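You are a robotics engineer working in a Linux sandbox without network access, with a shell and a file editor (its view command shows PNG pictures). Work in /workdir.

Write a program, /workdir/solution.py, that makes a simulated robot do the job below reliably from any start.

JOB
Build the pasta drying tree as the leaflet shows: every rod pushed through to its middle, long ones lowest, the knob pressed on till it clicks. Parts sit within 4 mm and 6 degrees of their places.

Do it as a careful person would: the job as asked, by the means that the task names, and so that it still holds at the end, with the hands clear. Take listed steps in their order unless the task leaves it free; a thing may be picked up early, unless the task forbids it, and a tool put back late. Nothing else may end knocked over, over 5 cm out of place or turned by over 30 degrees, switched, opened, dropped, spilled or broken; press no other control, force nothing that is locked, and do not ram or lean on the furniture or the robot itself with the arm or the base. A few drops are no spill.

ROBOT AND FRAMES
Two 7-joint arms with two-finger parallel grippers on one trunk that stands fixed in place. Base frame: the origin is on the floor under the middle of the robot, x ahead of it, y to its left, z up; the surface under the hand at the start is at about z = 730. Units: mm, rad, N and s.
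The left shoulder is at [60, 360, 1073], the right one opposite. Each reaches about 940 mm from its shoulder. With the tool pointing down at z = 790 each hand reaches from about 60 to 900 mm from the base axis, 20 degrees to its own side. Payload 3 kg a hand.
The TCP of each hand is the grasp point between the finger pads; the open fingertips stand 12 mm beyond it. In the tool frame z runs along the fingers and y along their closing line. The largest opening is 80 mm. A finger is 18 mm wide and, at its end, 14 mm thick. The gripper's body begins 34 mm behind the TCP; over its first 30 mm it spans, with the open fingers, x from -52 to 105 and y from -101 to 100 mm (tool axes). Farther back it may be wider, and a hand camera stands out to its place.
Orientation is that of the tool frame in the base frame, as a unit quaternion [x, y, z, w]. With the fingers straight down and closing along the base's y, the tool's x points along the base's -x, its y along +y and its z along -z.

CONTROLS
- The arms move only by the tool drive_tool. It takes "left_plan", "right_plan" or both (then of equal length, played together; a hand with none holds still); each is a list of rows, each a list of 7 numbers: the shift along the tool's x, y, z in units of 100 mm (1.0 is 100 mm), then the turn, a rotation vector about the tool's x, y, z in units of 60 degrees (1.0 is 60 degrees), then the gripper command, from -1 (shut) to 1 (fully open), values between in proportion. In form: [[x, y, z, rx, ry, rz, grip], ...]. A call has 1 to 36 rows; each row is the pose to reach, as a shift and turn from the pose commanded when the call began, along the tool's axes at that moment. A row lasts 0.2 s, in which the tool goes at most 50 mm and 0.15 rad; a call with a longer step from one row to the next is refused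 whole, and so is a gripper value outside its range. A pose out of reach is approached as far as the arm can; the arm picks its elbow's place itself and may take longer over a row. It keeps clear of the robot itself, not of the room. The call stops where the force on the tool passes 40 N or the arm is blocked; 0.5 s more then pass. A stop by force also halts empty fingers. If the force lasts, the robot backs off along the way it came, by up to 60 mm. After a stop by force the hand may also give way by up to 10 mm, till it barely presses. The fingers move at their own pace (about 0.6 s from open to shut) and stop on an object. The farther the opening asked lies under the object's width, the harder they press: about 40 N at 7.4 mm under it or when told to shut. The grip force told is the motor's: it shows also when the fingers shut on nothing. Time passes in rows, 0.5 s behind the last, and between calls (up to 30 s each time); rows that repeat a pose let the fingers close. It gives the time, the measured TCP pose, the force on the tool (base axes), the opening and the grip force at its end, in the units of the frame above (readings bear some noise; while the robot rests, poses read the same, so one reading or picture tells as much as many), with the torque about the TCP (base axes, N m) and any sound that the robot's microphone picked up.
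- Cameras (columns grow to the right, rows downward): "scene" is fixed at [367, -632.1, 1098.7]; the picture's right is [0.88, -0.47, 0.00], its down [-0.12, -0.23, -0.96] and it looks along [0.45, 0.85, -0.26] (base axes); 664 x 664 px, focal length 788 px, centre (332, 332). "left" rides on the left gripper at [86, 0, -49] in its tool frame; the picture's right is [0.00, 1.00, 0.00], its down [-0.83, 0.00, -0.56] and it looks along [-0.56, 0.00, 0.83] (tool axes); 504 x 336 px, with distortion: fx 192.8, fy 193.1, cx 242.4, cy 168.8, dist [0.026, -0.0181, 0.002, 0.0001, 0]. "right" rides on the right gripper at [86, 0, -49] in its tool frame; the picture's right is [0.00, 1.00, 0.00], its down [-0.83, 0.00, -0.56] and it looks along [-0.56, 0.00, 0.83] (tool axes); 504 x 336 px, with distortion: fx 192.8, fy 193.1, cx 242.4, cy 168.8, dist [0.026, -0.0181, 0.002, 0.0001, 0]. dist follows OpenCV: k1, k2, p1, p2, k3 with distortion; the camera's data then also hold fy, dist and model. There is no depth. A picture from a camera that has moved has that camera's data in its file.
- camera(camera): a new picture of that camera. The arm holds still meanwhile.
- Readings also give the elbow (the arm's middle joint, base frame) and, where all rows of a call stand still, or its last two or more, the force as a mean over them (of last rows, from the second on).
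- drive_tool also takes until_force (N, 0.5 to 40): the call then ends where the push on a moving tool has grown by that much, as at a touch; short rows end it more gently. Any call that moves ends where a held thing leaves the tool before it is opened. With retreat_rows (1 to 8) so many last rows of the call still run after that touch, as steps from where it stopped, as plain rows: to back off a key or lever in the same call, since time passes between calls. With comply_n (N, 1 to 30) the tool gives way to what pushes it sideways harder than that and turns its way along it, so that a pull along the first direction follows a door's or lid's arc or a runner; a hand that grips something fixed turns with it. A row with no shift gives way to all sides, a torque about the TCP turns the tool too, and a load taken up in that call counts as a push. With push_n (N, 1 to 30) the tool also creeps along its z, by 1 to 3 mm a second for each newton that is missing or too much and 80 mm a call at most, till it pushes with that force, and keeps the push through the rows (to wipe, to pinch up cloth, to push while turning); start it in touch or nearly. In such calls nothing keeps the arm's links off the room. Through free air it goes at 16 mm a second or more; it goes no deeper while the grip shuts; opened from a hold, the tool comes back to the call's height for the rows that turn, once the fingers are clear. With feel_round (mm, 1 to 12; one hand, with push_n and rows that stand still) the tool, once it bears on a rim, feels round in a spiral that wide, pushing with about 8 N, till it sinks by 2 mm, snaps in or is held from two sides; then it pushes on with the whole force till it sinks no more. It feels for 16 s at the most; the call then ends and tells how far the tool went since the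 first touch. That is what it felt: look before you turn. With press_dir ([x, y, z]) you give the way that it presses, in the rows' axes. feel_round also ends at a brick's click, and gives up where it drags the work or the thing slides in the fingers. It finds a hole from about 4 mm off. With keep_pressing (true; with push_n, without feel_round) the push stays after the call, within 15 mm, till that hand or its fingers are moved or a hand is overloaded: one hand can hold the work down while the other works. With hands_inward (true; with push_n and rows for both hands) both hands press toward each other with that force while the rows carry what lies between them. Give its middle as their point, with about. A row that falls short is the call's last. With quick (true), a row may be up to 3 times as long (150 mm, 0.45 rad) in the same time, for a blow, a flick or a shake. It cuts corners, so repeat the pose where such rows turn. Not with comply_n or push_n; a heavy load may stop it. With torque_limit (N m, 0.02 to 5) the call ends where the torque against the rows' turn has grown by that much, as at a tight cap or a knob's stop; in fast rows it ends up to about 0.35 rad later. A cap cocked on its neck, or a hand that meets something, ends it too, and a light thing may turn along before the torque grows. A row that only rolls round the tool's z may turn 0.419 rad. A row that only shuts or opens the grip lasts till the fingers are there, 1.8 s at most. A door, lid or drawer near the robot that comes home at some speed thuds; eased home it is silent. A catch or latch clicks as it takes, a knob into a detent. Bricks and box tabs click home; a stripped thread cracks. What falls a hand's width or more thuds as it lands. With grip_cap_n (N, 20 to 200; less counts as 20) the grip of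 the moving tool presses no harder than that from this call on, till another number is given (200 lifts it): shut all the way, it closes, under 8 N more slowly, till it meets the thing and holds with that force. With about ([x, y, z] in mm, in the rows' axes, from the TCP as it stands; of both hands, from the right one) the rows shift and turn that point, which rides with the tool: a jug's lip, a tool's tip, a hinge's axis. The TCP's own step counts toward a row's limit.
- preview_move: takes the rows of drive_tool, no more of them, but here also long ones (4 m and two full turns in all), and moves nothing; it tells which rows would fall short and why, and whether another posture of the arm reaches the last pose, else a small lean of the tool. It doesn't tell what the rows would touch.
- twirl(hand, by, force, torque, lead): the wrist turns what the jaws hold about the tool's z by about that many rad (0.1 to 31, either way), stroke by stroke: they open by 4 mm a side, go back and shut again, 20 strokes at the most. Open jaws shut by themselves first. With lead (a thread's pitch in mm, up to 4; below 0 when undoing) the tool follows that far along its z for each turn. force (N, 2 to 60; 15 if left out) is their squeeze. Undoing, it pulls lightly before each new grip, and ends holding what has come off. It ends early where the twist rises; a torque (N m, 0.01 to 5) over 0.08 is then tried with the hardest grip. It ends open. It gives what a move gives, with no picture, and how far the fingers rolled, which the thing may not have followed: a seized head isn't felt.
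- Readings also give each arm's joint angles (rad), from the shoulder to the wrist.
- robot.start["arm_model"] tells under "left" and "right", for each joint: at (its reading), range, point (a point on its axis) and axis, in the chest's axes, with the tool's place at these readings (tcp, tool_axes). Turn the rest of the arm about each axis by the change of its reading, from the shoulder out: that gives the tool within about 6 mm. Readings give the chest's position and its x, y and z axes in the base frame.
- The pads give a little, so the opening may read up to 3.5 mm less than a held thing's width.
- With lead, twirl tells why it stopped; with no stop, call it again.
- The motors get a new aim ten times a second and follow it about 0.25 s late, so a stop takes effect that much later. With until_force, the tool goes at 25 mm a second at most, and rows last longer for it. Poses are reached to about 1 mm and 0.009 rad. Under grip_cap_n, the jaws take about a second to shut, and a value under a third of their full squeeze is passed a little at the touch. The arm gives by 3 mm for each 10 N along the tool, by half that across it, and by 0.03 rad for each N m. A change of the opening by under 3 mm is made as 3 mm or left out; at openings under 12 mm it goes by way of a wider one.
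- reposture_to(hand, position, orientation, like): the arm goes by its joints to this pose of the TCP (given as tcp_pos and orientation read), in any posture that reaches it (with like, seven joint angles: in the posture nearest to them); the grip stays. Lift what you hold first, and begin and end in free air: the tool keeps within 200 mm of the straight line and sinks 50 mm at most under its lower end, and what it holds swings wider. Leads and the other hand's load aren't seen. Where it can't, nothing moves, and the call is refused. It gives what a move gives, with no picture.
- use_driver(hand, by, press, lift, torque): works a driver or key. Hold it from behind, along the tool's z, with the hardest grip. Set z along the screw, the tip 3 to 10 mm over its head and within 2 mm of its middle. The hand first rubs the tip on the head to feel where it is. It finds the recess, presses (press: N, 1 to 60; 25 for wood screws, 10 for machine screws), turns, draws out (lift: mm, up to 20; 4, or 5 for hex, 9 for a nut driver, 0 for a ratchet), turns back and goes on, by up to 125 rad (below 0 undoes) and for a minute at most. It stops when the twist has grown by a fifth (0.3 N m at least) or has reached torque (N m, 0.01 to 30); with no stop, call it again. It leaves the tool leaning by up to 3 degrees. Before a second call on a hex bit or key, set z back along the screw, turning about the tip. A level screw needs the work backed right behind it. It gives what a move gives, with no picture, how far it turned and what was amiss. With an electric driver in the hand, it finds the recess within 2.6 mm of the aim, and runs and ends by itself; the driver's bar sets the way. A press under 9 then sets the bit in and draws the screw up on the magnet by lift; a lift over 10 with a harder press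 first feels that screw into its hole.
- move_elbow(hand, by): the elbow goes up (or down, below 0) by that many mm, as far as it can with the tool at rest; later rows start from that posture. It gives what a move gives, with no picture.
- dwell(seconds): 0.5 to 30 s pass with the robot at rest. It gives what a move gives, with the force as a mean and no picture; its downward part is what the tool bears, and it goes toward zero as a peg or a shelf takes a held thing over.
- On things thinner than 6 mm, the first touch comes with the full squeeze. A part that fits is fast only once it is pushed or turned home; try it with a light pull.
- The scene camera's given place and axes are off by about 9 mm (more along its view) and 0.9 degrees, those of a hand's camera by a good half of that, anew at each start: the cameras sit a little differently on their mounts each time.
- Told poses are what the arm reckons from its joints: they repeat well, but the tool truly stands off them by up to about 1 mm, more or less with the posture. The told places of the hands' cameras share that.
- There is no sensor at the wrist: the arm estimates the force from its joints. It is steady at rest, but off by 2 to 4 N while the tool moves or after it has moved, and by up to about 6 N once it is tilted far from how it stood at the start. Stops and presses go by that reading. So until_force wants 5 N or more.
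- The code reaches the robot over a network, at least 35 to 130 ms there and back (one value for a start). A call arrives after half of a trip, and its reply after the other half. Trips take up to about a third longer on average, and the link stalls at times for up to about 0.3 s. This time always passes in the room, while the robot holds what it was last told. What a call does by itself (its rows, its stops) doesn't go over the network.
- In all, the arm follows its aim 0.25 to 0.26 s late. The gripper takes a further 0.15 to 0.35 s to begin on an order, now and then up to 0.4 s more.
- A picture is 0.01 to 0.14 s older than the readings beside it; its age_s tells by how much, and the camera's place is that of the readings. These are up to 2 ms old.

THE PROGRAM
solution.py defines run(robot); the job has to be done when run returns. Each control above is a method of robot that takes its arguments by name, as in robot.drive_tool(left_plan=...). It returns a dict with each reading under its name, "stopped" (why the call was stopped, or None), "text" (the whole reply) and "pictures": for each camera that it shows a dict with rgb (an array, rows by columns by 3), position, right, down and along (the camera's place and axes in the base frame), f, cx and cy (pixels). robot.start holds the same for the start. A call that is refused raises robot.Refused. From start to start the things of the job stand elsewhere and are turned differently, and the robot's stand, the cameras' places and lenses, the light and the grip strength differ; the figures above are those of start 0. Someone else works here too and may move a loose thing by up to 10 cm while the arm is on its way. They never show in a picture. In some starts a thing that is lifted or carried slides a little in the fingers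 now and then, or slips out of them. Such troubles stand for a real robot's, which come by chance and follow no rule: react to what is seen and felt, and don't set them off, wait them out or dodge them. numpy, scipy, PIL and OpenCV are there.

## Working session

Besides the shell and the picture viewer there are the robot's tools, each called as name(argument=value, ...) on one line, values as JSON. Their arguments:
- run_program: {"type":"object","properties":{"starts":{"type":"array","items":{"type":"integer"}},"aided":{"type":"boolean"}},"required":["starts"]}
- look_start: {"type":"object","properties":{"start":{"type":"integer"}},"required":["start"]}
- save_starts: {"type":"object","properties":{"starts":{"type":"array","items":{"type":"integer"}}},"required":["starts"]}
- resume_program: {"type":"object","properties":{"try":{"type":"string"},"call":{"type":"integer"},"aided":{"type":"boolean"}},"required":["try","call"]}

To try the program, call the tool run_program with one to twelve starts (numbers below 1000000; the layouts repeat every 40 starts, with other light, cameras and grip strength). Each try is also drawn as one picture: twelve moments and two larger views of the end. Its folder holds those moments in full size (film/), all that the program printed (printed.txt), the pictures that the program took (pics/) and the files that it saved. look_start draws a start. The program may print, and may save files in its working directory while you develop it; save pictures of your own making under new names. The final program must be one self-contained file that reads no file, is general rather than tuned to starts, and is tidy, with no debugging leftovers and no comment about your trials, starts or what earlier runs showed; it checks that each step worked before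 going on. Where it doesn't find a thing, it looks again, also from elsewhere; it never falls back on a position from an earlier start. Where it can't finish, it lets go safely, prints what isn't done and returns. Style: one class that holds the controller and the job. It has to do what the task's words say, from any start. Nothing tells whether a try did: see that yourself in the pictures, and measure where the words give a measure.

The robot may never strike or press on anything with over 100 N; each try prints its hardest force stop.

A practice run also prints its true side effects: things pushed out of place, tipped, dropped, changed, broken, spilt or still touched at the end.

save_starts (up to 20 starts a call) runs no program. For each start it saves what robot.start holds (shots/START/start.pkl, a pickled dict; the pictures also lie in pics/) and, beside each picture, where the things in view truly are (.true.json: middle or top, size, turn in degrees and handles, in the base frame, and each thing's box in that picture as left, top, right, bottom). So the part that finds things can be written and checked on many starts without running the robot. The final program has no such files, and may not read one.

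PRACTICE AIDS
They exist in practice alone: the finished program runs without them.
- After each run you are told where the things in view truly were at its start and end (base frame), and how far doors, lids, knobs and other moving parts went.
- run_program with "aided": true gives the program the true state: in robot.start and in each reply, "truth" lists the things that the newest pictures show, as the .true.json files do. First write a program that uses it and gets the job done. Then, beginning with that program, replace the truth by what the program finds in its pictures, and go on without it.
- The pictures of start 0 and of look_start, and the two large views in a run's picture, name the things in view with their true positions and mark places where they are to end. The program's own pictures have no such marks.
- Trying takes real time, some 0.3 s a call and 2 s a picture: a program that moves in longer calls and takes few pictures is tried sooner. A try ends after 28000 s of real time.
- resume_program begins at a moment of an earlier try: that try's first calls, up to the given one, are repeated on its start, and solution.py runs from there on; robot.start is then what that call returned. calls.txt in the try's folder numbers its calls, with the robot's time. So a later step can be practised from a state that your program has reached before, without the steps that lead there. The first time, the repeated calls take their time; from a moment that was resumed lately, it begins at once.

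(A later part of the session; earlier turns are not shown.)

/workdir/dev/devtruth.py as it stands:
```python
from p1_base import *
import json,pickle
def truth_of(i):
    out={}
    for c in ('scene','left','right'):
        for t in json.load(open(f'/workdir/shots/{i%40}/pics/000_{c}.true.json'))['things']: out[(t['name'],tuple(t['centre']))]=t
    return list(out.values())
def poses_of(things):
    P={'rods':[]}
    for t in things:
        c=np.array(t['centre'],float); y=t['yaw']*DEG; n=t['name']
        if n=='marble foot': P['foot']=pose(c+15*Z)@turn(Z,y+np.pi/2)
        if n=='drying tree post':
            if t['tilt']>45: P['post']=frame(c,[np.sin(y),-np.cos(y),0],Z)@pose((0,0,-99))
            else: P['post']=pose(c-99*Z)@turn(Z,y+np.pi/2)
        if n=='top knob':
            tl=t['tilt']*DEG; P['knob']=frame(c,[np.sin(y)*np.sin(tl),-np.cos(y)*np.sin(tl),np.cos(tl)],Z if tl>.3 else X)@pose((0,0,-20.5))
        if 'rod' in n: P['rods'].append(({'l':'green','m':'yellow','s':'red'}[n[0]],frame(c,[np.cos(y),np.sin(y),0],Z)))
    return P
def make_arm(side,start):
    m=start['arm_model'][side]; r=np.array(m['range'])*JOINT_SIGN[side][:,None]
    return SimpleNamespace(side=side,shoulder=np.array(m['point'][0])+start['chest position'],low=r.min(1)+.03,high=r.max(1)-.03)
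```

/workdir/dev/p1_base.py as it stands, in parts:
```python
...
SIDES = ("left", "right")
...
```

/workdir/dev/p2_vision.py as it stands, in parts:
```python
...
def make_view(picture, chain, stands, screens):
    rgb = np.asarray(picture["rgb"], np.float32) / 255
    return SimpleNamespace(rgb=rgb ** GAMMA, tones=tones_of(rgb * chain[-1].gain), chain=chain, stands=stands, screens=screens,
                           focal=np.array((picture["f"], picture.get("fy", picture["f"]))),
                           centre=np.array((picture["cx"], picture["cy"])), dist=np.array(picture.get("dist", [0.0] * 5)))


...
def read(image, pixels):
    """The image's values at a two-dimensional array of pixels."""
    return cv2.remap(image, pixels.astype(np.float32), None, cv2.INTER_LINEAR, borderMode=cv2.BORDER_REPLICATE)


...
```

```bash
cd /workdir && cat dev/p2_vision.py
```

```text
# ---------------------------------------------------------------- edge models
# An edge sample is a row: point, tangent, the normals of the two faces that meet there, the way out
# of its tone, its tone, and when it shows: as an outline only, with either face, or with both faces.
OUTLINE, CREASE, INLAY = range(3)
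TONES = ("wood", "white", "dark", "red", "green", "yellow")


def samples(point, tangent, face_a, face_b, tone, shows, out=None):
    vectors = np.broadcast_arrays(point, tangent, face_a, face_b, np.add(face_a, face_b) if out is None else out)
    rows = np.concatenate(vectors, -1).reshape(-1, 15)
    return np.c_[rows, np.tile((TONES.index(tone), shows), (len(rows), 1))]


def box_edges(centre, half, tone, spacing, trim=1.5, shows=CREASE):
    rows = []
    for k, a, b in itertools.product(range(3), (-1, 1), (-1, 1)):
        along, face_a, face_b = np.roll(np.eye(3), -k, 0) * ((1,), (a,), (b,))
        if half[k] > trim:
            run = np.linspace(trim - half[k], half[k] - trim, int(2 * half[k] / spacing) + 2)
            rows.append(samples(centre + (face_a + face_b) * half + run[:, None] * along, along, face_a, face_b, tone, shows))
    return np.vstack(rows)


def ring(count, offset=0.0):
    angles = (np.arange(count) + offset) * 2 * np.pi / count
    return np.c_[np.cos(angles), np.sin(angles), np.zeros(count)]


def turned_edges(outline, tones, spacing):
    """Edges of a turned piece; its outline (z, radius) has one tone for each stretch."""
    outline = np.array(outline, float)
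    slopes = unit(np.diff(outline, axis=0))
    faces = [lambda out, s=s: out * s[0] - Z * s[1] for s in slopes]
    rows, out, coarse = [], ring(36), ring(24)
    for k, tone in enumerate(tones):
        count = max(int((outline[k + 1, 0] - outline[k, 0]) / spacing + 0.5), 0)
        for share in (np.arange(count) + 0.5) / max(count, 1):
            z, radius = outline[k] + share * (outline[k + 1] - outline[k])
            rows.append(samples(out * radius + z * Z, Z * slopes[k, 0] + out * slopes[k, 1],
                                faces[k](ring(36, -0.5)), faces[k](ring(36, 0.5)), tone, OUTLINE))
        if k and np.cross(np.r_[slopes[k - 1], 0], np.r_[slopes[k], 0])[2] < 0:
            rows.append(samples(coarse * outline[k, 1] + outline[k, 0] * Z, np.cross(Z, coarse),
                                faces[k - 1](coarse), faces[k](coarse), tone, OUTLINE))
    return np.vstack(rows)


def pit_edges(wall, out, up, bevel):
    """Where the dark of a bevelled hole ends: below the bevel, or on the rim where that hides the bevel."""
    return np.r_[samples(wall - up * bevel, np.cross(up, out), up, unit(up - out), "dark", INLAY, out),
                 samples(wall + out * bevel, np.cross(up, out), up, unit(up - out), "dark", OUTLINE, out)]


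def bore_mouths():
    """Poses of the twelve bore mouths on the post, z out of the face."""
    return [frame(height * Z + side * POST_HALF * np.eye(3)[axis], side * np.eye(3)[axis], Z)
            for height, axis, _ in BORES for side in (1, -1)]


def edges_of(kind):
    if kind == "board":
        return box_edges(-Z * (BOARD_Z - TABLE_Z) / 2, (*BOARD_HALF, (BOARD_Z - TABLE_Z) / 2), "dark", 12, 20, OUTLINE)
    if kind == "leaflet":
        sheet = box_edges(Z * LEAFLET_SIZE[1] / 2, (0.2, LEAFLET_SIZE[0] / 2, LEAFLET_SIZE[1] / 2), "white", 12, 5, OUTLINE)
        sheet[:, :15] = (sheet[:, :15].reshape(-1, 3) @ turn(Y, LEAFLET_LEAN)[:3, :3].T).reshape(-1, 15)
        return sheet
    if kind == "foot":
        rim = box_edges(0 * Z, (*SOCKET_HALF, 0), "dark", 2, 2)
        rim = rim[rim[:, 14] > 0]
        return np.r_[box_edges(-Z * FOOT_HEIGHT / 2, (FOOT_HALF, FOOT_HALF, FOOT_HEIGHT / 2), "white", 4, 3),
                     pit_edges(rim[:, :3], rim[:, 12:15] - Z, Z, SOCKET_BEVEL)]
    if kind == "post":
        peg = [(POST_LENGTH + 1, PEG_RADIUS), (POST_LENGTH + PEG_LENGTH - 1.2, PEG_RADIUS),
               (POST_LENGTH + PEG_LENGTH, PEG_RADIUS - 1.2), (POST_LENGTH + PEG_LENGTH, 0)]
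        rows = [box_edges(Z * POST_LENGTH / 2, (POST_HALF, POST_HALF, POST_LENGTH / 2), "wood", 4),
                turned_edges(peg, ["wood"] * 3, 3)]
        tenon = box_edges(-Z * TENON_LENGTH / 2, (*TENON_HALF, TENON_LENGTH / 2), "wood", 3, 2.5, OUTLINE)
        rows.append(tenon[tenon[:, 2] < -1])
        rows += [pit_edges(apply(mouth, ring(16) * BORE_RADIUS), ring(16) @ mouth[:3, :3].T, mouth[:3, 2], BORE_BEVEL)
                 for mouth in bore_mouths()]
        return np.vstack(rows)
    if kind == "knob":
        return turned_edges([(0, 0), *KNOB_OUTLINE], ["red"] * len(KNOB_OUTLINE), 2.5)
    end, tip = ROD_LENGTH[kind] / 2, ROD_LENGTH[kind] / 2 - ROD_TIP
    half = [(tip, ROD_RADIUS), (end - ROD_BEVEL, ROD_RADIUS), (end, ROD_RADIUS - ROD_BEVEL), (end, 0)]
    outline = [(-z, radius) for z, radius in half[::-1]] + half
    return np.vstack([turned_edges(outline, [kind] * 3 + ["wood"] + [kind] * 3, 5)]
                     + [samples(ring(24) * ROD_RADIUS + side * tip * Z, np.cross(Z, ring(24)), ring(24), ring(24), kind, INLAY, -side * Z)
                        for side in (1, -1)])


EDGES = {kind: edges_of(kind) for kind in ("board", "leaflet", "foot", "post", "knob", *ROD_LENGTH)}

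# ---------------------------------------------------------------- pictures
# Whatever a fit may move is a node with a pose. A chain of nodes leads from the base frame to a camera
# or to a part; a "stand" is a hand at the time of a picture.
GAMMA = 1.5  # With this power of the pixel values a blurred edge stays in its place.


def ramp(value, low, high):
    return np.clip((value - low) / (high - low), 0, 1)


def tones_of(rgb):
    """How much each pixel looks like each of the TONES."""
    hue, saturation, value = cv2.split(cv2.cvtColor(cv2.GaussianBlur(np.float32(rgb), (0, 0), 0.7), cv2.COLOR_RGB2HSV))
    hue = (hue + 60) % 360 - 60
    coloured = ramp(saturation * value, 0.035, 0.08)
    return np.dstack([
        ramp(hue, 12, 20) * ramp(hue, 48, 41) * ramp(saturation, 0.12, 0.28) * coloured,
        ramp(saturation, 0.4, 0.24) * ramp(value, 0.28, 0.5),
        ramp(value, 0.5, 0.3),
        ramp(hue, -35, -20) * ramp(hue, 16, 9) * ramp(saturation, 0.35, 0.55) * coloured,
        ramp(hue, 70, 90) * ramp(hue, 170, 150) * ramp(saturation, 0.2, 0.38) * coloured,
        ramp(hue, 38, 43) * ramp(hue, 75, 65) * ramp(saturation, 0.35, 0.55) * ramp(value, 0.15, 0.3)]).astype(np.float32)


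def make_view(picture, chain, stands, screens):
    rgb = np.asarray(picture["rgb"], np.float32) / 255
    return SimpleNamespace(rgb=rgb ** GAMMA, tones=tones_of(rgb * chain[-1].gain), chain=chain, stands=stands, screens=screens,
                           focal=np.array((picture["f"], picture.get("fy", picture["f"]))),
                           centre=np.array((picture["cx"], picture["cy"])), dist=np.array(picture.get("dist", [0.0] * 5)))


def balance_white(views, neutral):
    """Sets the gains of the views' camera so that these points come out grey."""
    colours = []
    for view in views:
        pixels, seen = project(view, neutral)
        colours.append(read(cv2.blur(view.rgb, (3, 3)), pixels[None])[0][seen] ** (1 / GAMMA) + 1e-3)
    colours = np.vstack(colours)
    colours = colours[(colours.max(1) < 0.98) & (colours.min(1) > 0.55 * colours.max(1))]
    if len(colours) > 20:
        gain = views[0].chain[-1].gain = 1 / np.median(colours / colours.mean(1, keepdims=True), 0)
        for view in views:
            view.tones = tones_of(view.rgb ** (1 / GAMMA) * gain)


def told_pose(picture):
    return frame(picture["position"], picture["along"], np.array(picture["right"]))


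def end_of(chain):
    return np.linalg.multi_dot([np.eye(4), np.eye(4)] + [node.pose for node in chain])


def chain_of(part, view):
    return [part] if part.hand is None else [view.stands[part.hand.side], part]


def project(view, points):
    """Pixels of points in the base frame, and which of them are in the picture."""
    local = apply(inv(end_of(view.chain)), points)
    x, y = np.moveaxis(np.clip(local[..., :2] / np.maximum(local[..., 2:], 1), -2, 2), -1, 0)
    k1, k2, p1, p2, k3 = view.dist
    r2 = x * x + y * y
    radial = 1 + r2 * (k1 + r2 * (k2 + r2 * k3))
    pixels = view.centre + view.focal * np.stack([x * radial + 2 * p1 * x * y + p2 * (r2 + 2 * x * x),
                                                  y * radial + 2 * p2 * x * y + p1 * (r2 + 2 * y * y)], -1)
    inside = (local[..., 2] > 15) & (r2 < 2.7) & (pixels > 2).all(-1) & (pixels < np.array(view.rgb.shape[1::-1]) - 3).all(-1)
    return pixels, inside


def rays_of(view, pixels):
    lens = np.array([(view.focal[0], 0, view.centre[0]), (0, view.focal[1], view.centre[1]), Z])
    flat = cv2.undistortPoints(np.reshape(pixels, (-1, 1, 2)).astype(float), lens, view.dist)[:, 0]
    return unit(np.c_[flat, np.ones(len(flat))]) @ end_of(view.chain)[:3, :3].T


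def read(image, pixels):
    """The image's values at a two-dimensional array of pixels."""
    return cv2.remap(image, pixels.astype(np.float32), None, cv2.INTER_LINEAR, borderMode=cv2.BORDER_REPLICATE)


def hidden(eye, points, blocks):
    """Which points lie in or behind the blocks."""
    covered = np.zeros(points.shape[:-1], bool)
    for T, half, radius in blocks:
        start, way = (eye - T[:3, 3]) @ T[:3, :3], (points - eye) @ T[:3, :3] + 1e-9
        if (abs(start) > half + radius).any():
            a, b = (-half - radius - start) / way, (half + radius - start) / way
            enter, leave = np.minimum(a, b).max(-1), np.maximum(a, b).min(-1)
            covered |= (enter < leave) & (enter < 1) & (leave > 0)
    return covered


def showing(view, part, scenery):
    """The edge samples of a part that the view should show; other parts of the scenery may hide some."""
    T, eye = end_of(chain_of(part, view)), end_of(view.chain)[:3, 3]
    edges = EDGES[part.kind]
    sight = apply(inv(T), eye) - edges[:, :3]
    distance = np.linalg.norm(sight, axis=1)
    facing = np.einsum("nfk,nk->nf", edges[:, 6:12].reshape(-1, 2, 3), sight) / distance[:, None]
    front = facing > 0
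    thin = (front & (facing * 30 * view.focal[0] < 4 * distance[:, None])).any(1)
    face_on = facing[:, 0] > 0.3
    chosen = np.choose(edges[:, 16].astype(int), (front[:, 0] != front[:, 1], front.any(1) & ~thin, face_on & front[:, 1]))
    if part.kind != "board":
        chosen &= face_on | (edges[:, 15] != TONES.index("dark"))
    edges = edges[chosen & (abs((sight * edges[:, 3:6]).sum(1)) < 0.998 * distance)]
    points = apply(T, edges[:, :3])
    screens = view.screens + [(B, half, radius + 0.8) for other in scenery if other is not part and other.kind != "board"
                              for B, half, radius in part_blocks(other.kind, end_of(chain_of(other, view)))]
    seen = project(view, points)[1] & ~hidden(eye, points, screens)
    if part.kind == "post":
        seen &= (edges[:, 16] == INLAY) | ~hidden(eye, points, [(*part_blocks("post", T)[0][:2], -0.1)])
    return edges[seen]


def match_edges(view, part, edges, reach):
    """For each edge sample: its point, how its pixel moves across the edge with that point, how far off
    the picture's edge is, and how clear that edge is (0 to 1). The unit is a pixel; close by it is more."""
    T = end_of(chain_of(part, view))
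    points = apply(T, edges[:, :3])
    pixels = project(view, points)[0]
    slope = np.stack([project(view, points + 0.05 * axis)[0] - pixels for axis in np.eye(3)], -1) / 0.05
    along = unit(np.einsum("nij,nj->ni", slope, edges[:, 3:6] @ T[:3, :3].T) + 1e-9)
    across = along[:, ::-1] * (1, -1)
    across *= np.sign(np.einsum("ni,nij,nj->n", across, slope, edges[:, 12:15] @ T[:3, :3].T) + 1e-12)[:, None]
    stride = np.maximum(0.7 * np.linalg.norm(np.einsum("ni,nij->nj", across, slope), axis=1, keepdims=True), 1)
    offsets = np.arange(-int(2 * reach) - 7, int(2 * reach) + 8) / 2
    line = pixels[:, None] + offsets[:, None] * (across * stride)[:, None]
    colour = sum(read(view.rgb, line + shift * along[:, None]) for shift in (-1, 0, 1)) / 3
    change = np.linalg.norm(ndimage.gaussian_filter1d(colour, 1.2, axis=1, order=1), axis=-1)
    contrast = change / (ndimage.gaussian_filter1d(colour.max(-1), 2, axis=1) + 0.02) ** (1 - 1 / GAMMA)
    tone = np.take_along_axis(read(view.tones, line), edges[:, 15, None, None].astype(int), 2)[..., 0]
    inner, outer = np.roll(tone, 3, 1), np.roll(tone, -3, 1)
    plain = np.isin(edges[:, 15], (TONES.index("wood"), TONES.index("white")))[:, None]
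    clear = contrast / (contrast + 0.03) * (0.15 + 0.85 * inner) * (1 - np.where(plain, 0.35, 0.7) * outer)
    peak = (change >= np.roll(change, 1, 1)) & (change > np.roll(change, -1, 1)) & (abs(offsets) <= reach + 0.5)
    best = np.argmax(peak * clear * np.exp(-0.5 * (offsets / reach) ** 2), 1).clip(1, len(offsets) - 2)
    rows = np.arange(len(best))
    before, here, after = (change[rows, best + k] for k in (-1, 0, 1))
    off = offsets[best] + 0.25 * np.clip((after - before) / np.maximum(2 * here - before - after, 1e-6), -1, 1)
    return points, np.einsum("ni,nij->nj", across, slope) / stride, off, clear[rows, best] * peak[rows, best]


def fit(views, parts, free, scenery=(), reaches=(6, 4, 2.5, 1.5, 1.5)):
    """Moves the free nodes till the parts' edges lie on those of the views.

    free pairs each node with how far it may shift along and turn about its parent's axes.
    """
    means = [getattr(node, "told", node.pose) for node, _ in free]
    weights = np.concatenate([np.asarray(leeway, float) ** -2 for _, leeway in free])
    slot = {id(node): 6 * k for k, (node, _) in enumerate(free)}
    for reach in reaches:
        rows, misses, clarity = [np.zeros((0, len(weights)))], [[]], [[]]
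        for view, part in itertools.product(views, parts):
            edges = showing(view, part, scenery)
            if not len(edges):
                continue
            points, slope, off, clear = match_edges(view, part, edges, reach)
            J = np.zeros((len(points), len(weights)))
            for sign, chain in ((1, chain_of(part, view)), (-1, view.chain)):
                for k, node in enumerate(chain):
                    if id(node) in slot:
                        axes, pivot = end_of(chain[:k])[:3, :3], end_of(chain[:k + 1])[:3, 3]
                        J[:, slot[id(node)]:slot[id(node)] + 6] += sign * np.c_[slope @ axes, np.cross(points - pivot, slope) @ axes]
            rows.append(J), misses.append(off), clarity.append(clear)
        J, off, clear = np.vstack(rows), np.concatenate(misses), np.concatenate(clarity)
        drift = np.concatenate([np.r_[node.pose[:3, 3] - mean[:3, 3], step_of(node.pose @ inv(mean))[3:]]
                                for (node, _), mean in zip(free, means)])
        step = np.zeros(len(weights))
        for width in (reach, reach / 2, reach / 3, reach / 3):
            weight = clear / (1 + ((off - J @ step) / width) ** 2) ** 2 / width
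            step = np.linalg.solve(J.T @ (J * weight[:, None]) + np.diag(weights), J.T @ (weight * off) - weights * drift)
        for (node, _), move in zip(free, step.reshape(-1, 6)):
            node.pose = pose(node.pose[:3, 3] + move[:3], nudge(move)[:3, :3] @ node.pose[:3, :3])


def support(views, part, scenery=(), reach=1.0):
    """How well the views bear out a part's pose (0 to 1), and by how many edge samples."""
    clarity = [[]]
    for view in views:
        edges = showing(view, part, scenery)
        if len(edges):
            off, clear = match_edges(view, part, edges, 1.5 * reach)[2:]
            clarity.append(clear * np.exp(-0.5 * (off / reach) ** 2))
    clarity = np.concatenate(clarity)
    return clarity.sum() / (len(clarity) + 10), len(clarity)


# ---------------------------------------------------------------- finding things
FLAT = (15, 15, 0.05, 1e-4, 1e-4, 0.1)
FREE = (8, 8, 8, 0.2, 0.2, 0.2)
STAND = (0.6, 0.6, 0.6, 0.002, 0.002, 0.002)


def new_part(kind, T):
    return SimpleNamespace(kind=kind, pose=T, hand=None)


def best_place(views, mix, height, pattern, yaws):
    """The level pose at this height where a pattern of rectangles (centre, half size, weight) best meets
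    a mix of tones, and its score."""
    cell = 4.0
    grid = np.dstack(np.meshgrid(np.arange(350, 1400, cell), np.arange(-700, 900, cell), [height], indexing="ij"))
    total, count = 0.0, 0.3
    for view in views:
        pixels, seen = project(view, grid)
        seen &= ~hidden(end_of(view.chain)[:3, 3], grid, view.screens)
        total, count = total + seen * read(view.tones @ np.float32([mix.get(tone, 0) for tone in TONES]), pixels), count + seen
    span = int(max(np.hypot(*np.add(np.abs(centre), half)) for centre, half, _ in pattern) / cell)
    around = np.moveaxis(np.mgrid[-span:span + 1, -span:span + 1], 0, -1) * cell
    best = (-np.inf, None)
    for yaw in yaws:
        local = around @ turn(Z, yaw)[:2, :2]
        patches = [(abs(local - centre) < half).all(-1) for centre, half, _ in pattern]
        kernel = sum(patch * weight / patch.sum() for patch, (_, _, weight) in zip(patches, pattern))
        score = cv2.filter2D(total / count, -1, kernel, borderType=cv2.BORDER_CONSTANT)
        at = np.unravel_index(score.argmax(), score.shape)
        best = max(best, (score[at], pose(grid[at]) @ turn(Z, yaw)), key=lambda pair: pair[0])
    return best


def bands(half, offset, width, weight):
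    """Four rectangles along the sides of a rectangle."""
    return ([((side * (half[0] + offset), 0), (width / 2, half[1]), weight / 4) for side in (1, -1)]
            + [((0, side * (half[1] + offset)), (half[0], width / 2), weight / 4) for side in (1, -1)])


def find_foot(views):
    pattern = bands((55, 55), -10, 40, 1) + bands((FOOT_HALF, FOOT_HALF), 25, 20, -1)
    score, T = best_place(views, {"white": 1, "dark": -1}, BOARD_Z + FOOT_HEIGHT / 2, pattern, np.arange(-45, 45, 5) * DEG)
    return new_part("foot", shifted(T, Z * FOOT_HEIGHT / 2)) if score > 0.6 else None


def find_board(views):
    pattern = bands(BOARD_HALF, -12, 20, 1) + bands(BOARD_HALF, 15, 20, -1) + [((0, 0), BOARD_HALF, 1)]
    score, T = best_place(views, {"dark": 1, "wood": -1}, BOARD_Z - 3, pattern, np.arange(-30, 31, 1.5) * DEG)
    return new_part("board", shifted(T, 3 * Z)) if score > 0.8 else None


def find_leaflet(views):
    half = LEAFLET_SIZE[0] / 2
    pattern = [((30, 0), (26, half), 1), ((-20, 0), (16, half), -0.6)] + [((20, side * (half + 35)), (20, 20), -0.2) for side in (1, -1)]
    score, T = best_place(views, {"white": 1, "wood": -1, "dark": -0.3}, TABLE_Z, pattern, np.arange(-45, 46, 3) * DEG)
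    leaflet = new_part("leaflet", T)
    fit(views, [leaflet], [(leaflet, FLAT)], (), (12, 8, 6, 4, 3, 2))
    return leaflet if support(views, leaflet, (), 2)[0] > 0.15 else None


def pit_map(view):
    """How much each pixel looks like a bore: a small dark spot in wood."""
    size = int(22 * view.focal[0] / max(np.linalg.norm(end_of(view.chain)[:3, 3] - (800, 150, 780)), 250)) | 1
    disc = cv2.getStructuringElement(cv2.MORPH_ELLIPSE, (size, size))
    light = cv2.GaussianBlur(view.rgb[..., 0], (0, 0), 0.7) + 0.01
    darker = 1 - light / cv2.morphologyEx(light, cv2.MORPH_CLOSE, disc)
    return ramp(darker, 0.3, 0.8) * ramp(cv2.blur(view.tones[..., TONES.index("wood")], (size, size)), 0.25, 0.5)


def spots(views, maps, areas, most):
    """Points on which blobs of several views agree, the surest first; areas bounds a blob's square mm."""
    lines = []
    for view, image in zip(views, maps):
        _, _, stats, centres = cv2.connectedComponentsWithStats((image > 0.45).astype(np.uint8))
        keep = (stats[1:, cv2.CC_STAT_AREA] >= 4) & (stats[1:, cv2.CC_STAT_AREA] < 6000)
        if keep.any():
            camera, rays = end_of(view.chain), rays_of(view, centres[1:][keep])
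            lines.append((camera[:3, 3], rays, stats[1:, cv2.CC_STAT_AREA][keep] * (rays @ camera[:3, 2]) ** 3 / view.focal[0] ** 2))
    points = [np.zeros((0, 3))]
    for (eye_a, a, size_a), (eye_b, b, size_b) in itertools.combinations(lines, 2):
        cosine, base_a, base_b = a @ b.T, (a @ (eye_b - eye_a))[:, None], b @ (eye_b - eye_a)
        far_a = (base_a - cosine * base_b) / (1.000001 - cosine ** 2)
        far_b = cosine * far_a - base_b
        on_a, on_b = eye_a + a[:, None] * far_a[..., None], eye_b + b * far_b[..., None]
        good = (np.linalg.norm(on_a - on_b, axis=-1) < 4) & (abs(cosine) < 0.985) & (far_a > 0) & (far_b > 0)
        for area in (size_a[:, None] * far_a ** 2, size_b * far_b ** 2):
            good &= (area > areas[0]) & (area < areas[1])
        points.append((on_a + on_b)[good] / 2)
    points = np.vstack(points)
    points = points[(abs(points - (800, 100, 870)) < (350, 750, 143)).all(1)]
    found = []
    while len(points) and len(found) < most:
        near = np.linalg.norm(points[:, None] - points, axis=-1) < 5
        group = near[near.sum(1).argmax()]
        found.append(points[group].mean(0))
        points = points[np.linalg.norm(points - found[-1], axis=1) > 7]
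    return found


def probe(views, maps, points, normals=None):
    """How far the maps bear out sets of points (sets, points, 3), summed over the views that face them."""
    total = 0.0
    for view, image in zip(views, maps):
        eye = end_of(view.chain)[:3, 3]
        pixels, seen = project(view, points)
        seen &= ~hidden(eye, points, view.screens)
        if normals is not None:
            seen &= (unit(eye - points) * normals).sum(-1) > 0.35
        total = total + (seen * (read(image, pixels) - 0.25)).sum(1)
    return total


def post_guesses(views):
    maps = [pit_map(view) for view in views]
    guesses = []
    for a, b in itertools.permutations(spots(views, maps, (20, 260), 30), 2):
        if abs(np.linalg.norm(b - a) - (BORES[2][0] - BORES[0][0])) < 4:
            level = frame(a, b - a, Z if abs(unit(b - a)[2]) < 0.7 else X)
            guesses += [level @ turn(Z, roll) @ pose((1 - POST_HALF, 0, -height)) @ turn(Z, axis * np.pi / 2)
                        for roll in np.arange(12) * 30 * DEG for height, axis, _ in BORES[:4]]
    guesses = [T for T in guesses if TABLE_Z - 8 < (moved_balls(T, part_balls("post")) @ (0, 0, 1, -1)).min() < BOARD_Z + 40]
    if not guesses:
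        return []
    mouths = np.array(guesses)[:, None] @ np.array(bore_mouths())
    score = probe(views, [cv2.dilate(image, np.ones((3, 3))) for image in maps], mouths[..., :3, 3] - mouths[..., :3, 2], mouths[..., :3, 2])
    return [guesses[k] for k in np.argsort(-score)]


def rod_guesses(views, kind):
    maps = [np.ascontiguousarray(view.tones[..., TONES.index(kind)]) for view in views]
    return [frame((a + b) / 2, b - a, Z + 0.01 * X) for a, b in itertools.combinations(spots(views, maps, (60, 800), 12), 2)
            if abs(np.linalg.norm(b - a) - ROD_LENGTH[kind] + ROD_TIP) < 9]


def knob_guesses(views, scenery):
    maps = [np.ascontiguousarray(view.tones[..., TONES.index("red")]) for view in views]
    ways = [*(ring(8) - 0.09 * Z), Z]
    rods = [shape for rod in scenery if rod.kind == "red" and rod.hand is None for shape in part_blocks(rod.kind, rod.pose)]
    return [frame(spot, way, Z + 0.01 * X) @ pose(-22 * Z) for spot in spots(views, maps, (550, 2400), 12)
            if clearance(np.r_[spot, 0][None], rods) > 8 for way in ways]


def same_place(a, b):
    centre = Z * (POST_LENGTH / 2 if a.kind == "post" else 0)
    tilt = abs(a.pose[:3, 2] @ b.pose[:3, 2]) if a.kind in ROD_LENGTH else a.pose[:3, 2] @ b.pose[:3, 2]
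    return np.linalg.norm(apply(a.pose, centre) - apply(b.pose, centre)) < 7 and tilt > 0.95


def find_parts(views, kind, scenery):
    """The parts of a kind that the views show and the scenery doesn't hold yet, the surest first."""
    guesses = post_guesses(views) if kind == "post" else knob_guesses(views, scenery) if kind == "knob" else rod_guesses(views, kind)
    tried, found = [other for other in scenery if other.kind == kind], []
    for T in guesses:
        part = new_part(kind, T)
        if len(found) < 18 and not any(same_place(part, other) for other in tried):
            tried.append(new_part(kind, T))
            fit(views, [part], [(part, FREE)], scenery, (4, 3, 2, 1.5))
            part.support = support(views, part, scenery)[0]
            found.append(part)
    kept = [other for other in scenery if other.kind == kind]
    known = len(kept)
    for part in sorted(found, key=lambda part: -part.support):
        if not any(same_place(part, other) for other in kept):
            kept.append(part)
    return kept[known:]
```

```bash
cd /workdir && cat dev/p3_motion.py dev/p4_look.py dev/vis.py
```

```text
class Setback(Exception):
    """A step did not work; the parts have to be looked at again."""


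class PastaTree:
    """The controller of both arms and the job."""

    def __init__(self, robot):
        self.robot = robot
        self.random = np.random.default_rng(0)
        self.arms = {}
        for side in SIDES:
            model = robot.start["arm_model"][side]
            ends = np.array(model["range"]) * JOINT_SIGN[side][:, None]
            self.arms[side] = SimpleNamespace(
                side=side, shoulder=np.add(model["point"][0], robot.start["chest position"]),
                low=ends.min(1) + 0.04, high=ends.max(1) - 0.04, opening=80.0, held=None)
        self.take_readings(robot.start)
        for arm in self.arms.values():
            arm.aim = arm.tool
        self.cameras = {name: SimpleNamespace(pose=T, told=T, gain=1.0) for name, T in
                        (("left", MOUNT), ("right", MOUNT), ("scene", told_pose(robot.start["pictures"]["scene"])))}
        self.parts = []
        self.unseen = []
        self.fixtures = [block(np.eye(4), (700, 0, TABLE_Z - 200), (1500, 1500, 200))]

    # ------------------------------------------------------------ driving the arms

    def take_readings(self, reply):
        self.reply = reply
        for side, arm in self.arms.items():
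            arm.tool = pose(reply[side + "_tcp_pos"], Rotation.from_quat(reply[side + "_orientation"]).as_matrix())
            arm.q = np.array(reply[side + "_joint angles"]) * JOINT_SIGN[side]
            arm.width = reply[side + "_gripper_width"]
            arm.force = np.array(reply[side + "_wrist_force"])

    def drive(self, arm, tools, **options):
        """Plays these tool poses as rows. Tells whether the arm got through them."""
        for first in range(0, len(tools), 36):
            rows = [[*(step_of(inv(arm.aim) @ tool) / np.repeat((100, 60 * DEG), 3)).tolist(), arm.opening / 40 - 1]
                    for tool in tools[first:first + 36]]
            self.take_readings(self.robot.drive_tool(**{arm.side + "_plan": rows}, **options))
            if self.reply["stopped"] or "out of reach" in self.reply["text"]:
                arm.aim = arm.tool
                return False
            arm.aim = tools[first:first + 36][-1]
        return True

    @staticmethod
    def straight(start, end, stride=30.0):
        distance, angle = apart(start, end)
        count = int(np.ceil(max(distance / stride, angle / (stride * 0.004), 1e-6)))
        return [between(start, end, (k + 1) / count) for k in range(count)]

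    def line(self, arm, tool, stride=30.0, **options):
        return self.drive(arm, self.straight(arm.aim, tool, stride), **options)

    def set_jaws(self, arm, opening, **options):
        arm.opening = float(np.clip(opening, 0, 80))
        self.drive(arm, [arm.aim] * 2, **options)

    # ------------------------------------------------------------ keeping clear

    def other(self, arm):
        return self.arms[SIDES[arm.side == "left"]]

    def obstacles(self, arm, without=()):
        """Everything that this arm has to keep clear of, as blocks; without names parts or the other arm."""
        blocks, other = self.fixtures + self.unseen, self.other(arm)
        if not among(other, without):
            blocks = blocks + arm_blocks(other, other.q)
        for part in self.parts:
            if part is not arm.held and not among(part, without):
                blocks = blocks + part_blocks(part.kind, self.place_of(part))
        return blocks

    def place_of(self, part):
        """A part's pose in the base frame; that of a held part is kept in the tool's frame."""
        return part.pose if part.hand is None else part.hand.aim @ part.pose

    @staticmethod
    def hand_shape(arm):
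        shape = hand_balls(arm.opening)
        return shape if arm.held is None else np.r_[shape, moved_balls(arm.held.pose, part_balls(arm.held.kind))]

    @staticmethod
    def room(arm, q, shape, blocks):
        """The clearance of the whole arm at these postures; the links get an extra allowance."""
        links = link_poses(arm.shoulder, q)
        return np.minimum(clearance(moved_balls(links[..., 7, :, :], shape), blocks),
                          clearance(arm_balls(links), blocks) - 5)

    def good_postures(self, arm, tool, blocks, near=None):
        """Clear postures for a tool pose with their costs, the best first."""
        q = postures(arm, tool)
        gap = clearance(arm_balls(link_poses(arm.shoulder, q)), blocks)
        cost = strain(arm, q) + (np.maximum(45 - gap, 0) / 30) ** 2
        if near is not None:
            cost = cost + 0.04 * ((q - near) ** 2).sum(1)
        order = [k for k in np.argsort(cost) if gap[k] > 12]
        return q[order], cost[order]

    def posture_for(self, arm, tools, blocks, near=None):
        """The best posture at the first of these poses from which the arm can follow the others."""
        candidates, costs = self.good_postures(arm, tools[0], blocks, near)
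        steps = [T for a, b in zip(tools, tools[1:]) for T in self.straight(a, b, 40)]
        best, tried = (None, np.inf), []
        for q, cost in zip(candidates, costs):
            if cost >= best[1] or len(tried) == 4:
                break
            if any(abs(q - other).max() < 0.4 for other in tried):
                continue
            tried.append(q)
            path = follow(arm, q, [tools[0]] + steps)
            if path is not None and clearance(arm_balls(link_poses(arm.shoulder, path)), blocks).min() > 10:
                cost += strain(arm, path).max() - strain(arm, q)
                best = min(best, (q, cost), key=lambda pair: pair[1])
        return best

    def route(self, arm, goal):
        """Clear joint waypoints from here to the goal, or None; a load stays over the table if it can."""
        shape, blocks = self.hand_shape(arm), self.obstacles(arm)
        ends = np.array([arm.q, goal])
        end_tools = link_poses(arm.shoulder, ends)[:, 7]
        end_room = self.room(arm, ends, shape, blocks)
        nodes = list(ends)
        for q, tool in zip(ends, end_tools):
            for shift in (60 * Z, 140 * Z, 240 * Z, 120 * Z - 90 * X, -90 * tool[:3, 2], 80 * Z - 120 * tool[:3, 2]):
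                path = follow(arm, q, self.straight(tool, shifted(tool, shift), 60))
                nodes += [] if path is None else [path[-1]]
        pairs = self.random.integers(len(nodes), size=(2, 220))
        share = self.random.random((220, 1))
        mixed = np.array(nodes)[pairs[0]] * share + np.array(nodes)[pairs[1]] * (1 - share)
        scatter = self.random.normal(size=mixed.shape) * self.random.uniform(0.05, 0.45, (220, 1))
        nodes = np.r_[nodes, np.clip(mixed + scatter, arm.low + 0.1, arm.high - 0.1)]

        def is_clear(q, margin, over_table):
            tools = link_poses(arm.shoulder, q)[:, 7]
            away = np.linalg.norm(tools[:, None, :3, 3] - end_tools[:, :3, 3], axis=-1)
            clear = self.room(arm, q, shape, blocks) > np.minimum(margin, (end_room - 1.5 + 0.15 * away).min(1))
            if over_table:
                clear &= tools[:, 0, 3] > min(end_tools[:, 0, 3].min() - 25, self.near_edge + 60)
                clear &= tools[:, 2, 3] < end_tools[:, 2, 3].max() + 150
            return clear

        for margin, over_table in ((25, arm.held is not None), (15, False)):
            usable = nodes[is_clear(nodes, margin, over_table) | (np.arange(len(nodes)) < 2)]
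            length = np.linalg.norm((usable[:, None] - usable) * (2, 2, 1.5, 1.5, 1, 1, 0.6), axis=-1) + 0.2
            checked = set()
            for _ in range(250):
                _, before = csgraph.dijkstra(length, indices=1, return_predecessors=True)
                if before[0] < 0:
                    break
                path = [0]
                while path[-1] != 1:
                    path.append(before[path[-1]])
                for a, b in zip(path, path[1:]):
                    count = int(length[a, b] / 0.05) + 2
                    if (a, b) not in checked and not is_clear(np.linspace(usable[a], usable[b], count), margin, over_table).all():
                        length[a, b] = length[b, a] = 0
                        break
                    checked.add((a, b))
                else:
                    return usable[path[1:]]
        return None

    def travel(self, arm, goal):
        """Takes the arm through free air to a posture."""
        waypoints = self.route(arm, goal)
        if waypoints is None:
            raise Setback(f"no clear way for the {arm.side} arm")
        for start, end in zip([arm.q, *waypoints], waypoints):
            count = int(abs((end - start) * (1, 1, 1, 1, 0.8, 1, 0.5)).max() / 0.9) + 1
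            for q in np.linspace(start, end, count + 1)[1:]:
                tool = link_poses(arm.shoulder, q)[7]
                try:
                    self.take_readings(self.robot.reposture_to(
                        hand=arm.side, position=tool[:3, 3].tolist(), like=(q * JOINT_SIGN[arm.side]).tolist(),
                        orientation=Rotation.from_matrix(tool[:3, :3]).as_quat().tolist()))
                    arm.aim = arm.tool if self.reply["stopped"] else tool
                except self.robot.Refused as refusal:
                    print('REFUSED', refusal)
                    count = int(abs(q - arm.q).max() / 0.04) + 1
                    self.drive(arm, list(link_poses(arm.shoulder, np.linspace(arm.q, q, count + 1)[1:])[:, 7]))
                if apart(arm.aim, tool)[0] > 5 or self.reply["stopped"]:
                    raise Setback(f"the {arm.side} arm stopped on its way: {self.reply['stopped']}")

    def go(self, arm, tools, without=()):
        """Travels to the first of these poses, in a posture from which the others can be followed."""
        q, _ = self.posture_for(arm, tools, self.obstacles(arm, without), arm.q)
        if q is None:
            raise Setback(f"a pose is out of the {arm.side} arm's reach")
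        self.travel(arm, q)

    def take_viewpoint(self, arm, target, wish, distance, without=(), spread=1.0, unlike=()):
        """Brings a hand's camera to look at a point, from as near to the wished direction as it can."""
        shape, blocks = self.hand_shape(arm), self.obstacles(arm)
        screens = [b for b in self.obstacles(arm, without) if not among(b, self.unseen)]
        options = []
        for bearing, slope, far in itertools.product(np.arange(0, 360, 15) * DEG, np.arange(10, 86, 12.5) * DEG, (1, 1.25, 1.6)):
            along = np.array((np.cos(slope) * np.cos(bearing), np.cos(slope) * np.sin(bearing), -np.sin(slope)))
            cost = (angle_between(along, wish) / (0.45 * spread)) ** 2 + 2 * (far - 1)
            options.append((cost, frame(target - along * distance * far, along, np.cross(Z, along))))
        best = (None, np.inf)
        for cost, camera in sorted(options, key=lambda option: option[0]):
            if cost > min(best[1], 16):
                break
            sight = np.linspace(camera[:3, 3], target - 25 * camera[:3, 2], 25)
            if clearance(np.c_[sight, np.full(25, 8.0)], screens) < 0:
                continue
            for roll in np.arange(8) * 45 * DEG:
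                tool = camera @ turn(Z, roll) @ turn(X, -5 * DEG) @ inv(self.cameras[arm.side].pose)
                total = cost + sum(4 * np.exp(-(apart(tool, other)[1] / 0.9) ** 2) for other in unlike)
                if total < best[1] and clearance(moved_balls(tool, shape), blocks) > 28:
                    q, extra = self.good_postures(arm, tool, blocks, arm.q)
                    if len(q) and total + extra[0] < best[1]:
                        best = (q[0], total + extra[0])
        if best[0] is None:
            raise Setback(f"the {arm.side} camera can't get a view")
        self.travel(arm, best[0])

    def park(self, arm):
        place = frame((430, 500 * np.sign(arm.shoulder[1]), 1110), -Z, -X)
        if apart(arm.aim, place)[0] > 10:
            self.go(arm, [place])

    # ------------------------------------------------------------ looking

    def views_of(self, pictures):
        stands = {}
        for side, arm in self.arms.items():
            tool = told_pose(pictures[side]) @ inv(MOUNT) if side in pictures else arm.tool
            stands[side] = SimpleNamespace(pose=tool, told=tool)
        views = []
        for name, picture in pictures.items():
            screens = []
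            for side, arm in self.arms.items():
                screens += finger_blocks(stands[side].pose, arm.width)
                if side != name:
                    palm, _, *rest = arm_blocks(arm, arm.q)
                    screens += [palm] + [(T, half, 0.75 * radius) for T, half, radius in rest]
            views.append(make_view(picture, [stands[name]] * (name in SIDES) + [self.cameras[name]], stands, screens))
        return views

    def look(self, *names):
        return self.views_of({name: self.robot.camera(camera=name)["pictures"][name] for name in names})

    def overview(self, middle, round_):
        """Pictures of the whole board from high up; each round takes them from other places."""
        self.unseen = [block(pose((middle[0], middle[1], TABLE_Z)), (150, 0, 132), (330, 520, 132))]
        views = []
        for arm in self.arms.values():
            side, been = np.sign(arm.shoulder[1]), [arm.aim]
            for place, wish in (((20, 120), (0.2, 0.4)), ((60, 150), (0, 0)), ((20, 170), (0.25, -0.6))):
                target = np.r_[middle[:2] + np.multiply(place, (1, side)) + self.random.uniform(-90, 90, 2) * (round_ > 0), BOARD_Z + 15]
                try:
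                    self.take_viewpoint(arm, target, unit((wish[0], wish[1] * side, -1)), 340, unlike=been)
                except Setback:
                    continue
                been.append(arm.aim)
                views += self.look(arm.side)
        self.unseen = []
        return views + self.look("scene")

    def calibrate(self, views, parts, reaches):
        """Finds where the cameras really sit, together with the places of these resting parts."""
        free = [(part, FLAT if part.kind in ("foot", "board") else FREE) for part in parts]
        free += [(camera, (6, 6, 6, 0.012, 0.012, 0.012)) for camera in self.cameras.values()]
        if reaches[0] < 5:
            free += [(view.chain[0], STAND) for view in views if len(view.chain) > 1]
        fit(views, parts, free, parts, reaches)

    def first_survey(self):
        views = self.views_of(self.robot.start["pictures"])
        rough = find_foot(views) or find_board(views)
        middle = rough.pose[:3, 3] if rough else np.array((750.0, 0, 0))
        self.near_edge = middle[0] - 200
        views += self.overview(middle, 0)
        foot, board = find_foot(views), find_board(views)
        self.calibrate(views, [foot, board], (12, 10, 8, 6, 4, 3, 2))
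        neutral = apply(foot.pose, np.r_[ring(20) * 35, ring(20) * 55, ring(40) * 125 - FOOT_HEIGHT * Z])
        for camera in self.cameras.values():
            balance_white([view for view in views if view.chain[-1] is camera], neutral)
        self.calibrate(views, [foot, board], (2, 1.5))
        foot.pose = max((foot.pose, foot.pose @ turn(Z, np.pi / 2)), key=lambda T: support(views, new_part("foot", T))[0])
        self.parts = [board, foot]
        leaflet = find_leaflet(views)
        self.parts += [leaflet] if leaflet else []
        for kind, count in (("post", 1), ("green", 2), ("yellow", 2), ("red", 2), ("knob", 1)):
            found = find_parts(views, kind, self.parts)
            print(kind, [round(float(p.support), 2) for p in found[:count + 1]], end=' ')
            self.parts += found[:count]
        self.calibrate(views, [part for part in self.parts if part.kind not in ("leaflet", "knob")], (2, 1.5))
import sys,pickle,time; sys.path.insert(0,'/workdir/dev')
for f in ('p1_base','p2_vision'): exec(open(f'/workdir/dev/{f}.py').read())
from devtruth import poses_of, truth_of
np.set_printoptions(precision=2,suppress=True,linewidth=200)
def finger_screens(T,w):
    out=[]
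    for s in (1,-1):
        out+=[block(T,(0,s*(w/2+7),2),(9,7,10),1.5), block(T@pose((0,s*(w/2+10),-6))@turn(X,s*25*DEG),(0,0,-16),(10.5,6,18),1.5)]
    return out
def views_from(entries,mounts=None):
    """entries: (name,picture,readings)"""
    mounts=mounts if mounts is not None else {}
    views=[]
    for name,p,r in entries:
        C=told_pose(p)
        stands={s:SimpleNamespace(pose=pose(r[s+'_tcp_pos'],Rotation.from_quat(r[s+'_orientation']).as_matrix())) for s in SIDES}
        if name=='scene':
            chain=[mounts.setdefault(name,SimpleNamespace(pose=C,told=C,gain=1))]
        else:
            stands[name].pose=C@inv(MOUNT); chain=[stands[name],mounts.setdefault(name,SimpleNamespace(pose=MOUNT,told=MOUNT,gain=1))]
        for s in stands.values(): s.told=s.pose
        scr=[]
        for s in SIDES:
            T=stands[s].pose; scr+=finger_screens(T,r[s+'_gripper_width'])
            if s!=name: scr+=[block(T,(0,0,-80),(32,102,46)),block(T,(70,0,-70),(40,22,22)),block(T,(0,0,-200),(60,60,90))]
        v=make_view(p,chain,stands,scr); v.name=name; views.append(v)
    return views,mounts
def survey(run):
    start,truth=pickle.load(open(f'/workdir/runs/{run}/start.pkl','rb')); log=pickle.load(open(f'/workdir/runs/{run}/log.pkl','rb'))
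    E=[(c,start['pictures'][c],start) for c in SIDES]+[(e[0],e[1]['pictures'][e[0]],e[2]) for e in log]
    return (*views_from(E),truth)
def P_(kind,T): return SimpleNamespace(kind=kind,pose=T,hand=None)
def overlay(view,parts,scale=3,box=None,scenery=None,screens=False):
    im=cv2.resize((255*view.rgb**(1/GAMMA)).astype(np.uint8),None,fx=scale,fy=scale,interpolation=cv2.INTER_CUBIC); allp=[]
    for part in parts:
        e=showing(view,part,parts if scenery is None else scenery)
        if not len(e): continue
        pts,sl,off,cl=match_edges(view,part,e,1.5); px=project(view,pts)[0]; allp.append(px)
        for p,f,c in zip(px,off,cl):
            cv2.circle(im,tuple(np.round(((p+.5)*scale-.5)*16).astype(int)),16,(0,255,255) if c>.25 and abs(f)<.7 else (255,0,255),-1,cv2.LINE_AA,4)
    if screens:
        yy,xx=np.mgrid[0:view.rgb.shape[0]:2,0:view.rgb.shape[1]:2]; eye=end_of(view.chain)[:3,3]
        h=hidden(eye,eye+900*rays_of(view,np.stack([xx,yy],-1)),view.screens).reshape(xx.shape)
        for x,y in zip(xx[h],yy[h]): im[y*scale,x*scale]=(255,0,0)
    if box=='auto' and allp:
        a=np.vstack(allp); lo=np.maximum(a.min(0)-10,0).astype(int)*scale; hi=(a.max(0)+10).astype(int)*scale; im=im[lo[1]:hi[1],lo[0]:hi[0]]
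    return im
def sheet(name,ims,cols=2,cell=None):
    if cell: ims=[cv2.resize(i,None,fx=min(cell[0]/i.shape[1],cell[1]/i.shape[0]),fy=min(cell[0]/i.shape[1],cell[1]/i.shape[0]),interpolation=cv2.INTER_AREA) for i in ims]
    h=max(i.shape[0] for i in ims); w=max(i.shape[1] for i in ims); W=np.zeros((h*((len(ims)+cols-1)//cols),w*cols,3),np.uint8)
    for k,i in enumerate(ims): W[k//cols*h:k//cols*h+i.shape[0],k%cols*w:k%cols*w+i.shape[1]]=i
    cv2.imwrite(f'/workdir/dev/v/{name}.png',W[...,::-1])
```

```bash
cd /workdir && python3 - <<'E'
p='dev/p4_look.py'; s=open(p).read()
s=s.replace("""            views.append(make_view(picture, [stands[name]] * (name in SIDES) + [self.cameras[name]], stands, screens))
""","""            chain = [stands[name], self.cameras[name]] if name in SIDES else [self.cameras[name]]
            views.append(make_view(picture, chain, stands, screens))
""")
open(p,'w').write(s)
E
cat dev/devtruth.py; ls runs/016_start40 runs/015_start0; cat runs/016_start40/printed.txt | tail; cat runs/016_start40/calls.txt | cut -c1-200 | head -30
```

```text
from p1_base import *
import json,pickle
def truth_of(i):
    out={}
    for c in ('scene','left','right'):
        for t in json.load(open(f'/workdir/shots/{i%40}/pics/000_{c}.true.json'))['things']: out[(t['name'],tuple(t['centre']))]=t
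    return list(out.values())
def poses_of(things):
    P={'rods':[]}
    for t in things:
        c=np.array(t['centre'],float); y=t['yaw']*DEG; n=t['name']
        if n=='marble foot': P['foot']=pose(c+15*Z)@turn(Z,y+np.pi/2)
        if n=='drying tree post':
            if t['tilt']>45: P['post']=frame(c,[np.sin(y),-np.cos(y),0],Z)@pose((0,0,-99))
            else: P['post']=pose(c-99*Z)@turn(Z,y+np.pi/2)
        if n=='top knob':
            tl=t['tilt']*DEG; P['knob']=frame(c,[np.sin(y)*np.sin(tl),-np.cos(y)*np.sin(tl),np.cos(tl)],Z if tl>.3 else X)@pose((0,0,-20.5))
        if 'rod' in n: P['rods'].append(({'l':'green','m':'yellow','s':'red'}[n[0]],frame(c,[np.cos(y),np.sin(y),0],Z)))
    return P
def make_arm(side,start):
    m=start['arm_model'][side]; r=np.array(m['range'])*JOINT_SIGN[side][:,None]
    return SimpleNamespace(side=side,shoulder=np.array(m['point'][0])+start['chest position'],low=r.min(1)+.03,high=r.max(1)-.03)
runs/015_start0:
calls.txt
film
film.png
log.pkl
pics
printed.txt
solution.py
start.pkl

runs/016_start40:
film
film.png
pics
printed.txt
solution.py
survey.pkl
  File "solution.py", line 8, in run
    try: s.first_survey()
         ~~~~~~~~~~~~~~^^
  File "<string>", line 1019, in first_survey
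  File "solution.py", line 5, in views_of
    s.log.append((pictures,{k:(a.tool,a.q,a.width,a.opening) for k,a in s.arms.items()})); return super().views_of(pictures)
                                                                                                  ~~~~~~~~~~~~~~~~^^^^^^^^^^
  File "<string>", line 987, in views_of
KeyError: 'scene'cat: runs/016_start40/calls.txt: No such file or directory
```

run_program(starts=[40], aided=true)

```text
start 40: the program ran to its end; ended at 30 s after 18 calls; force stops 0; side effects: none; picture: runs/017_start40/film.png
truly, at the start (base frame, mm): marble foot middle [757.0, 196.0, 757.0], turned -87.0 degrees; drying tree post middle [933.0, 276.0, 746.0], turned 157.0 degrees; long drying rod middle [772.0, -78.0, 759.0], turned 3.0 degrees; long drying rod middle [766.0, 42.0, 759.0], turned 3.0 degrees; medium drying rod middle [777.0, -158.0, 759.0], turned 3.0 degrees; medium drying rod middle [770.0, -38.0, 759.0], turned 3.0 degrees; short drying rod middle [768.0, 2.0, 759.0], turned 3.0 degrees; short drying rod middle [775.0, -118.0, 759.0], turned 3.0 degrees; top knob middle [692.0, 377.0, 757.0], turned 6.0 degrees; black work board middle [758.0, 186.0, 746.0], turned -87.0 degrees
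truly, at the end (base frame, mm): marble foot middle [757.0, 196.0, 757.0], turned -87.0 degrees; drying tree post middle [933.0, 276.0, 746.0], turned 157.0 degrees; long drying rod middle [772.0, -78.0, 759.0], turned 3.0 degrees; long drying rod middle [766.0, 42.0, 759.0], turned 3.0 degrees; medium drying rod middle [777.0, -158.0, 759.0], turned 3.0 degrees; medium drying rod middle [770.0, -38.0, 759.0], turned 3.0 degrees; short drying rod middle [768.0, 2.0, 759.0], turned 3.0 degrees; short drying rod middle [775.0, -118.0, 759.0], turned 3.0 degrees; top knob middle [692.0, 377.0, 757.0], turned 6.0 degrees; black work board middle [758.0, 186.0, 746.0], turned -87.0 degrees
post [0.42, 0.35] green [0.5, 0.48, 0.1] yellow [0.53, 0.52] red [0.44, 0.42, 0.13] knob [0.38, 0.27]
```

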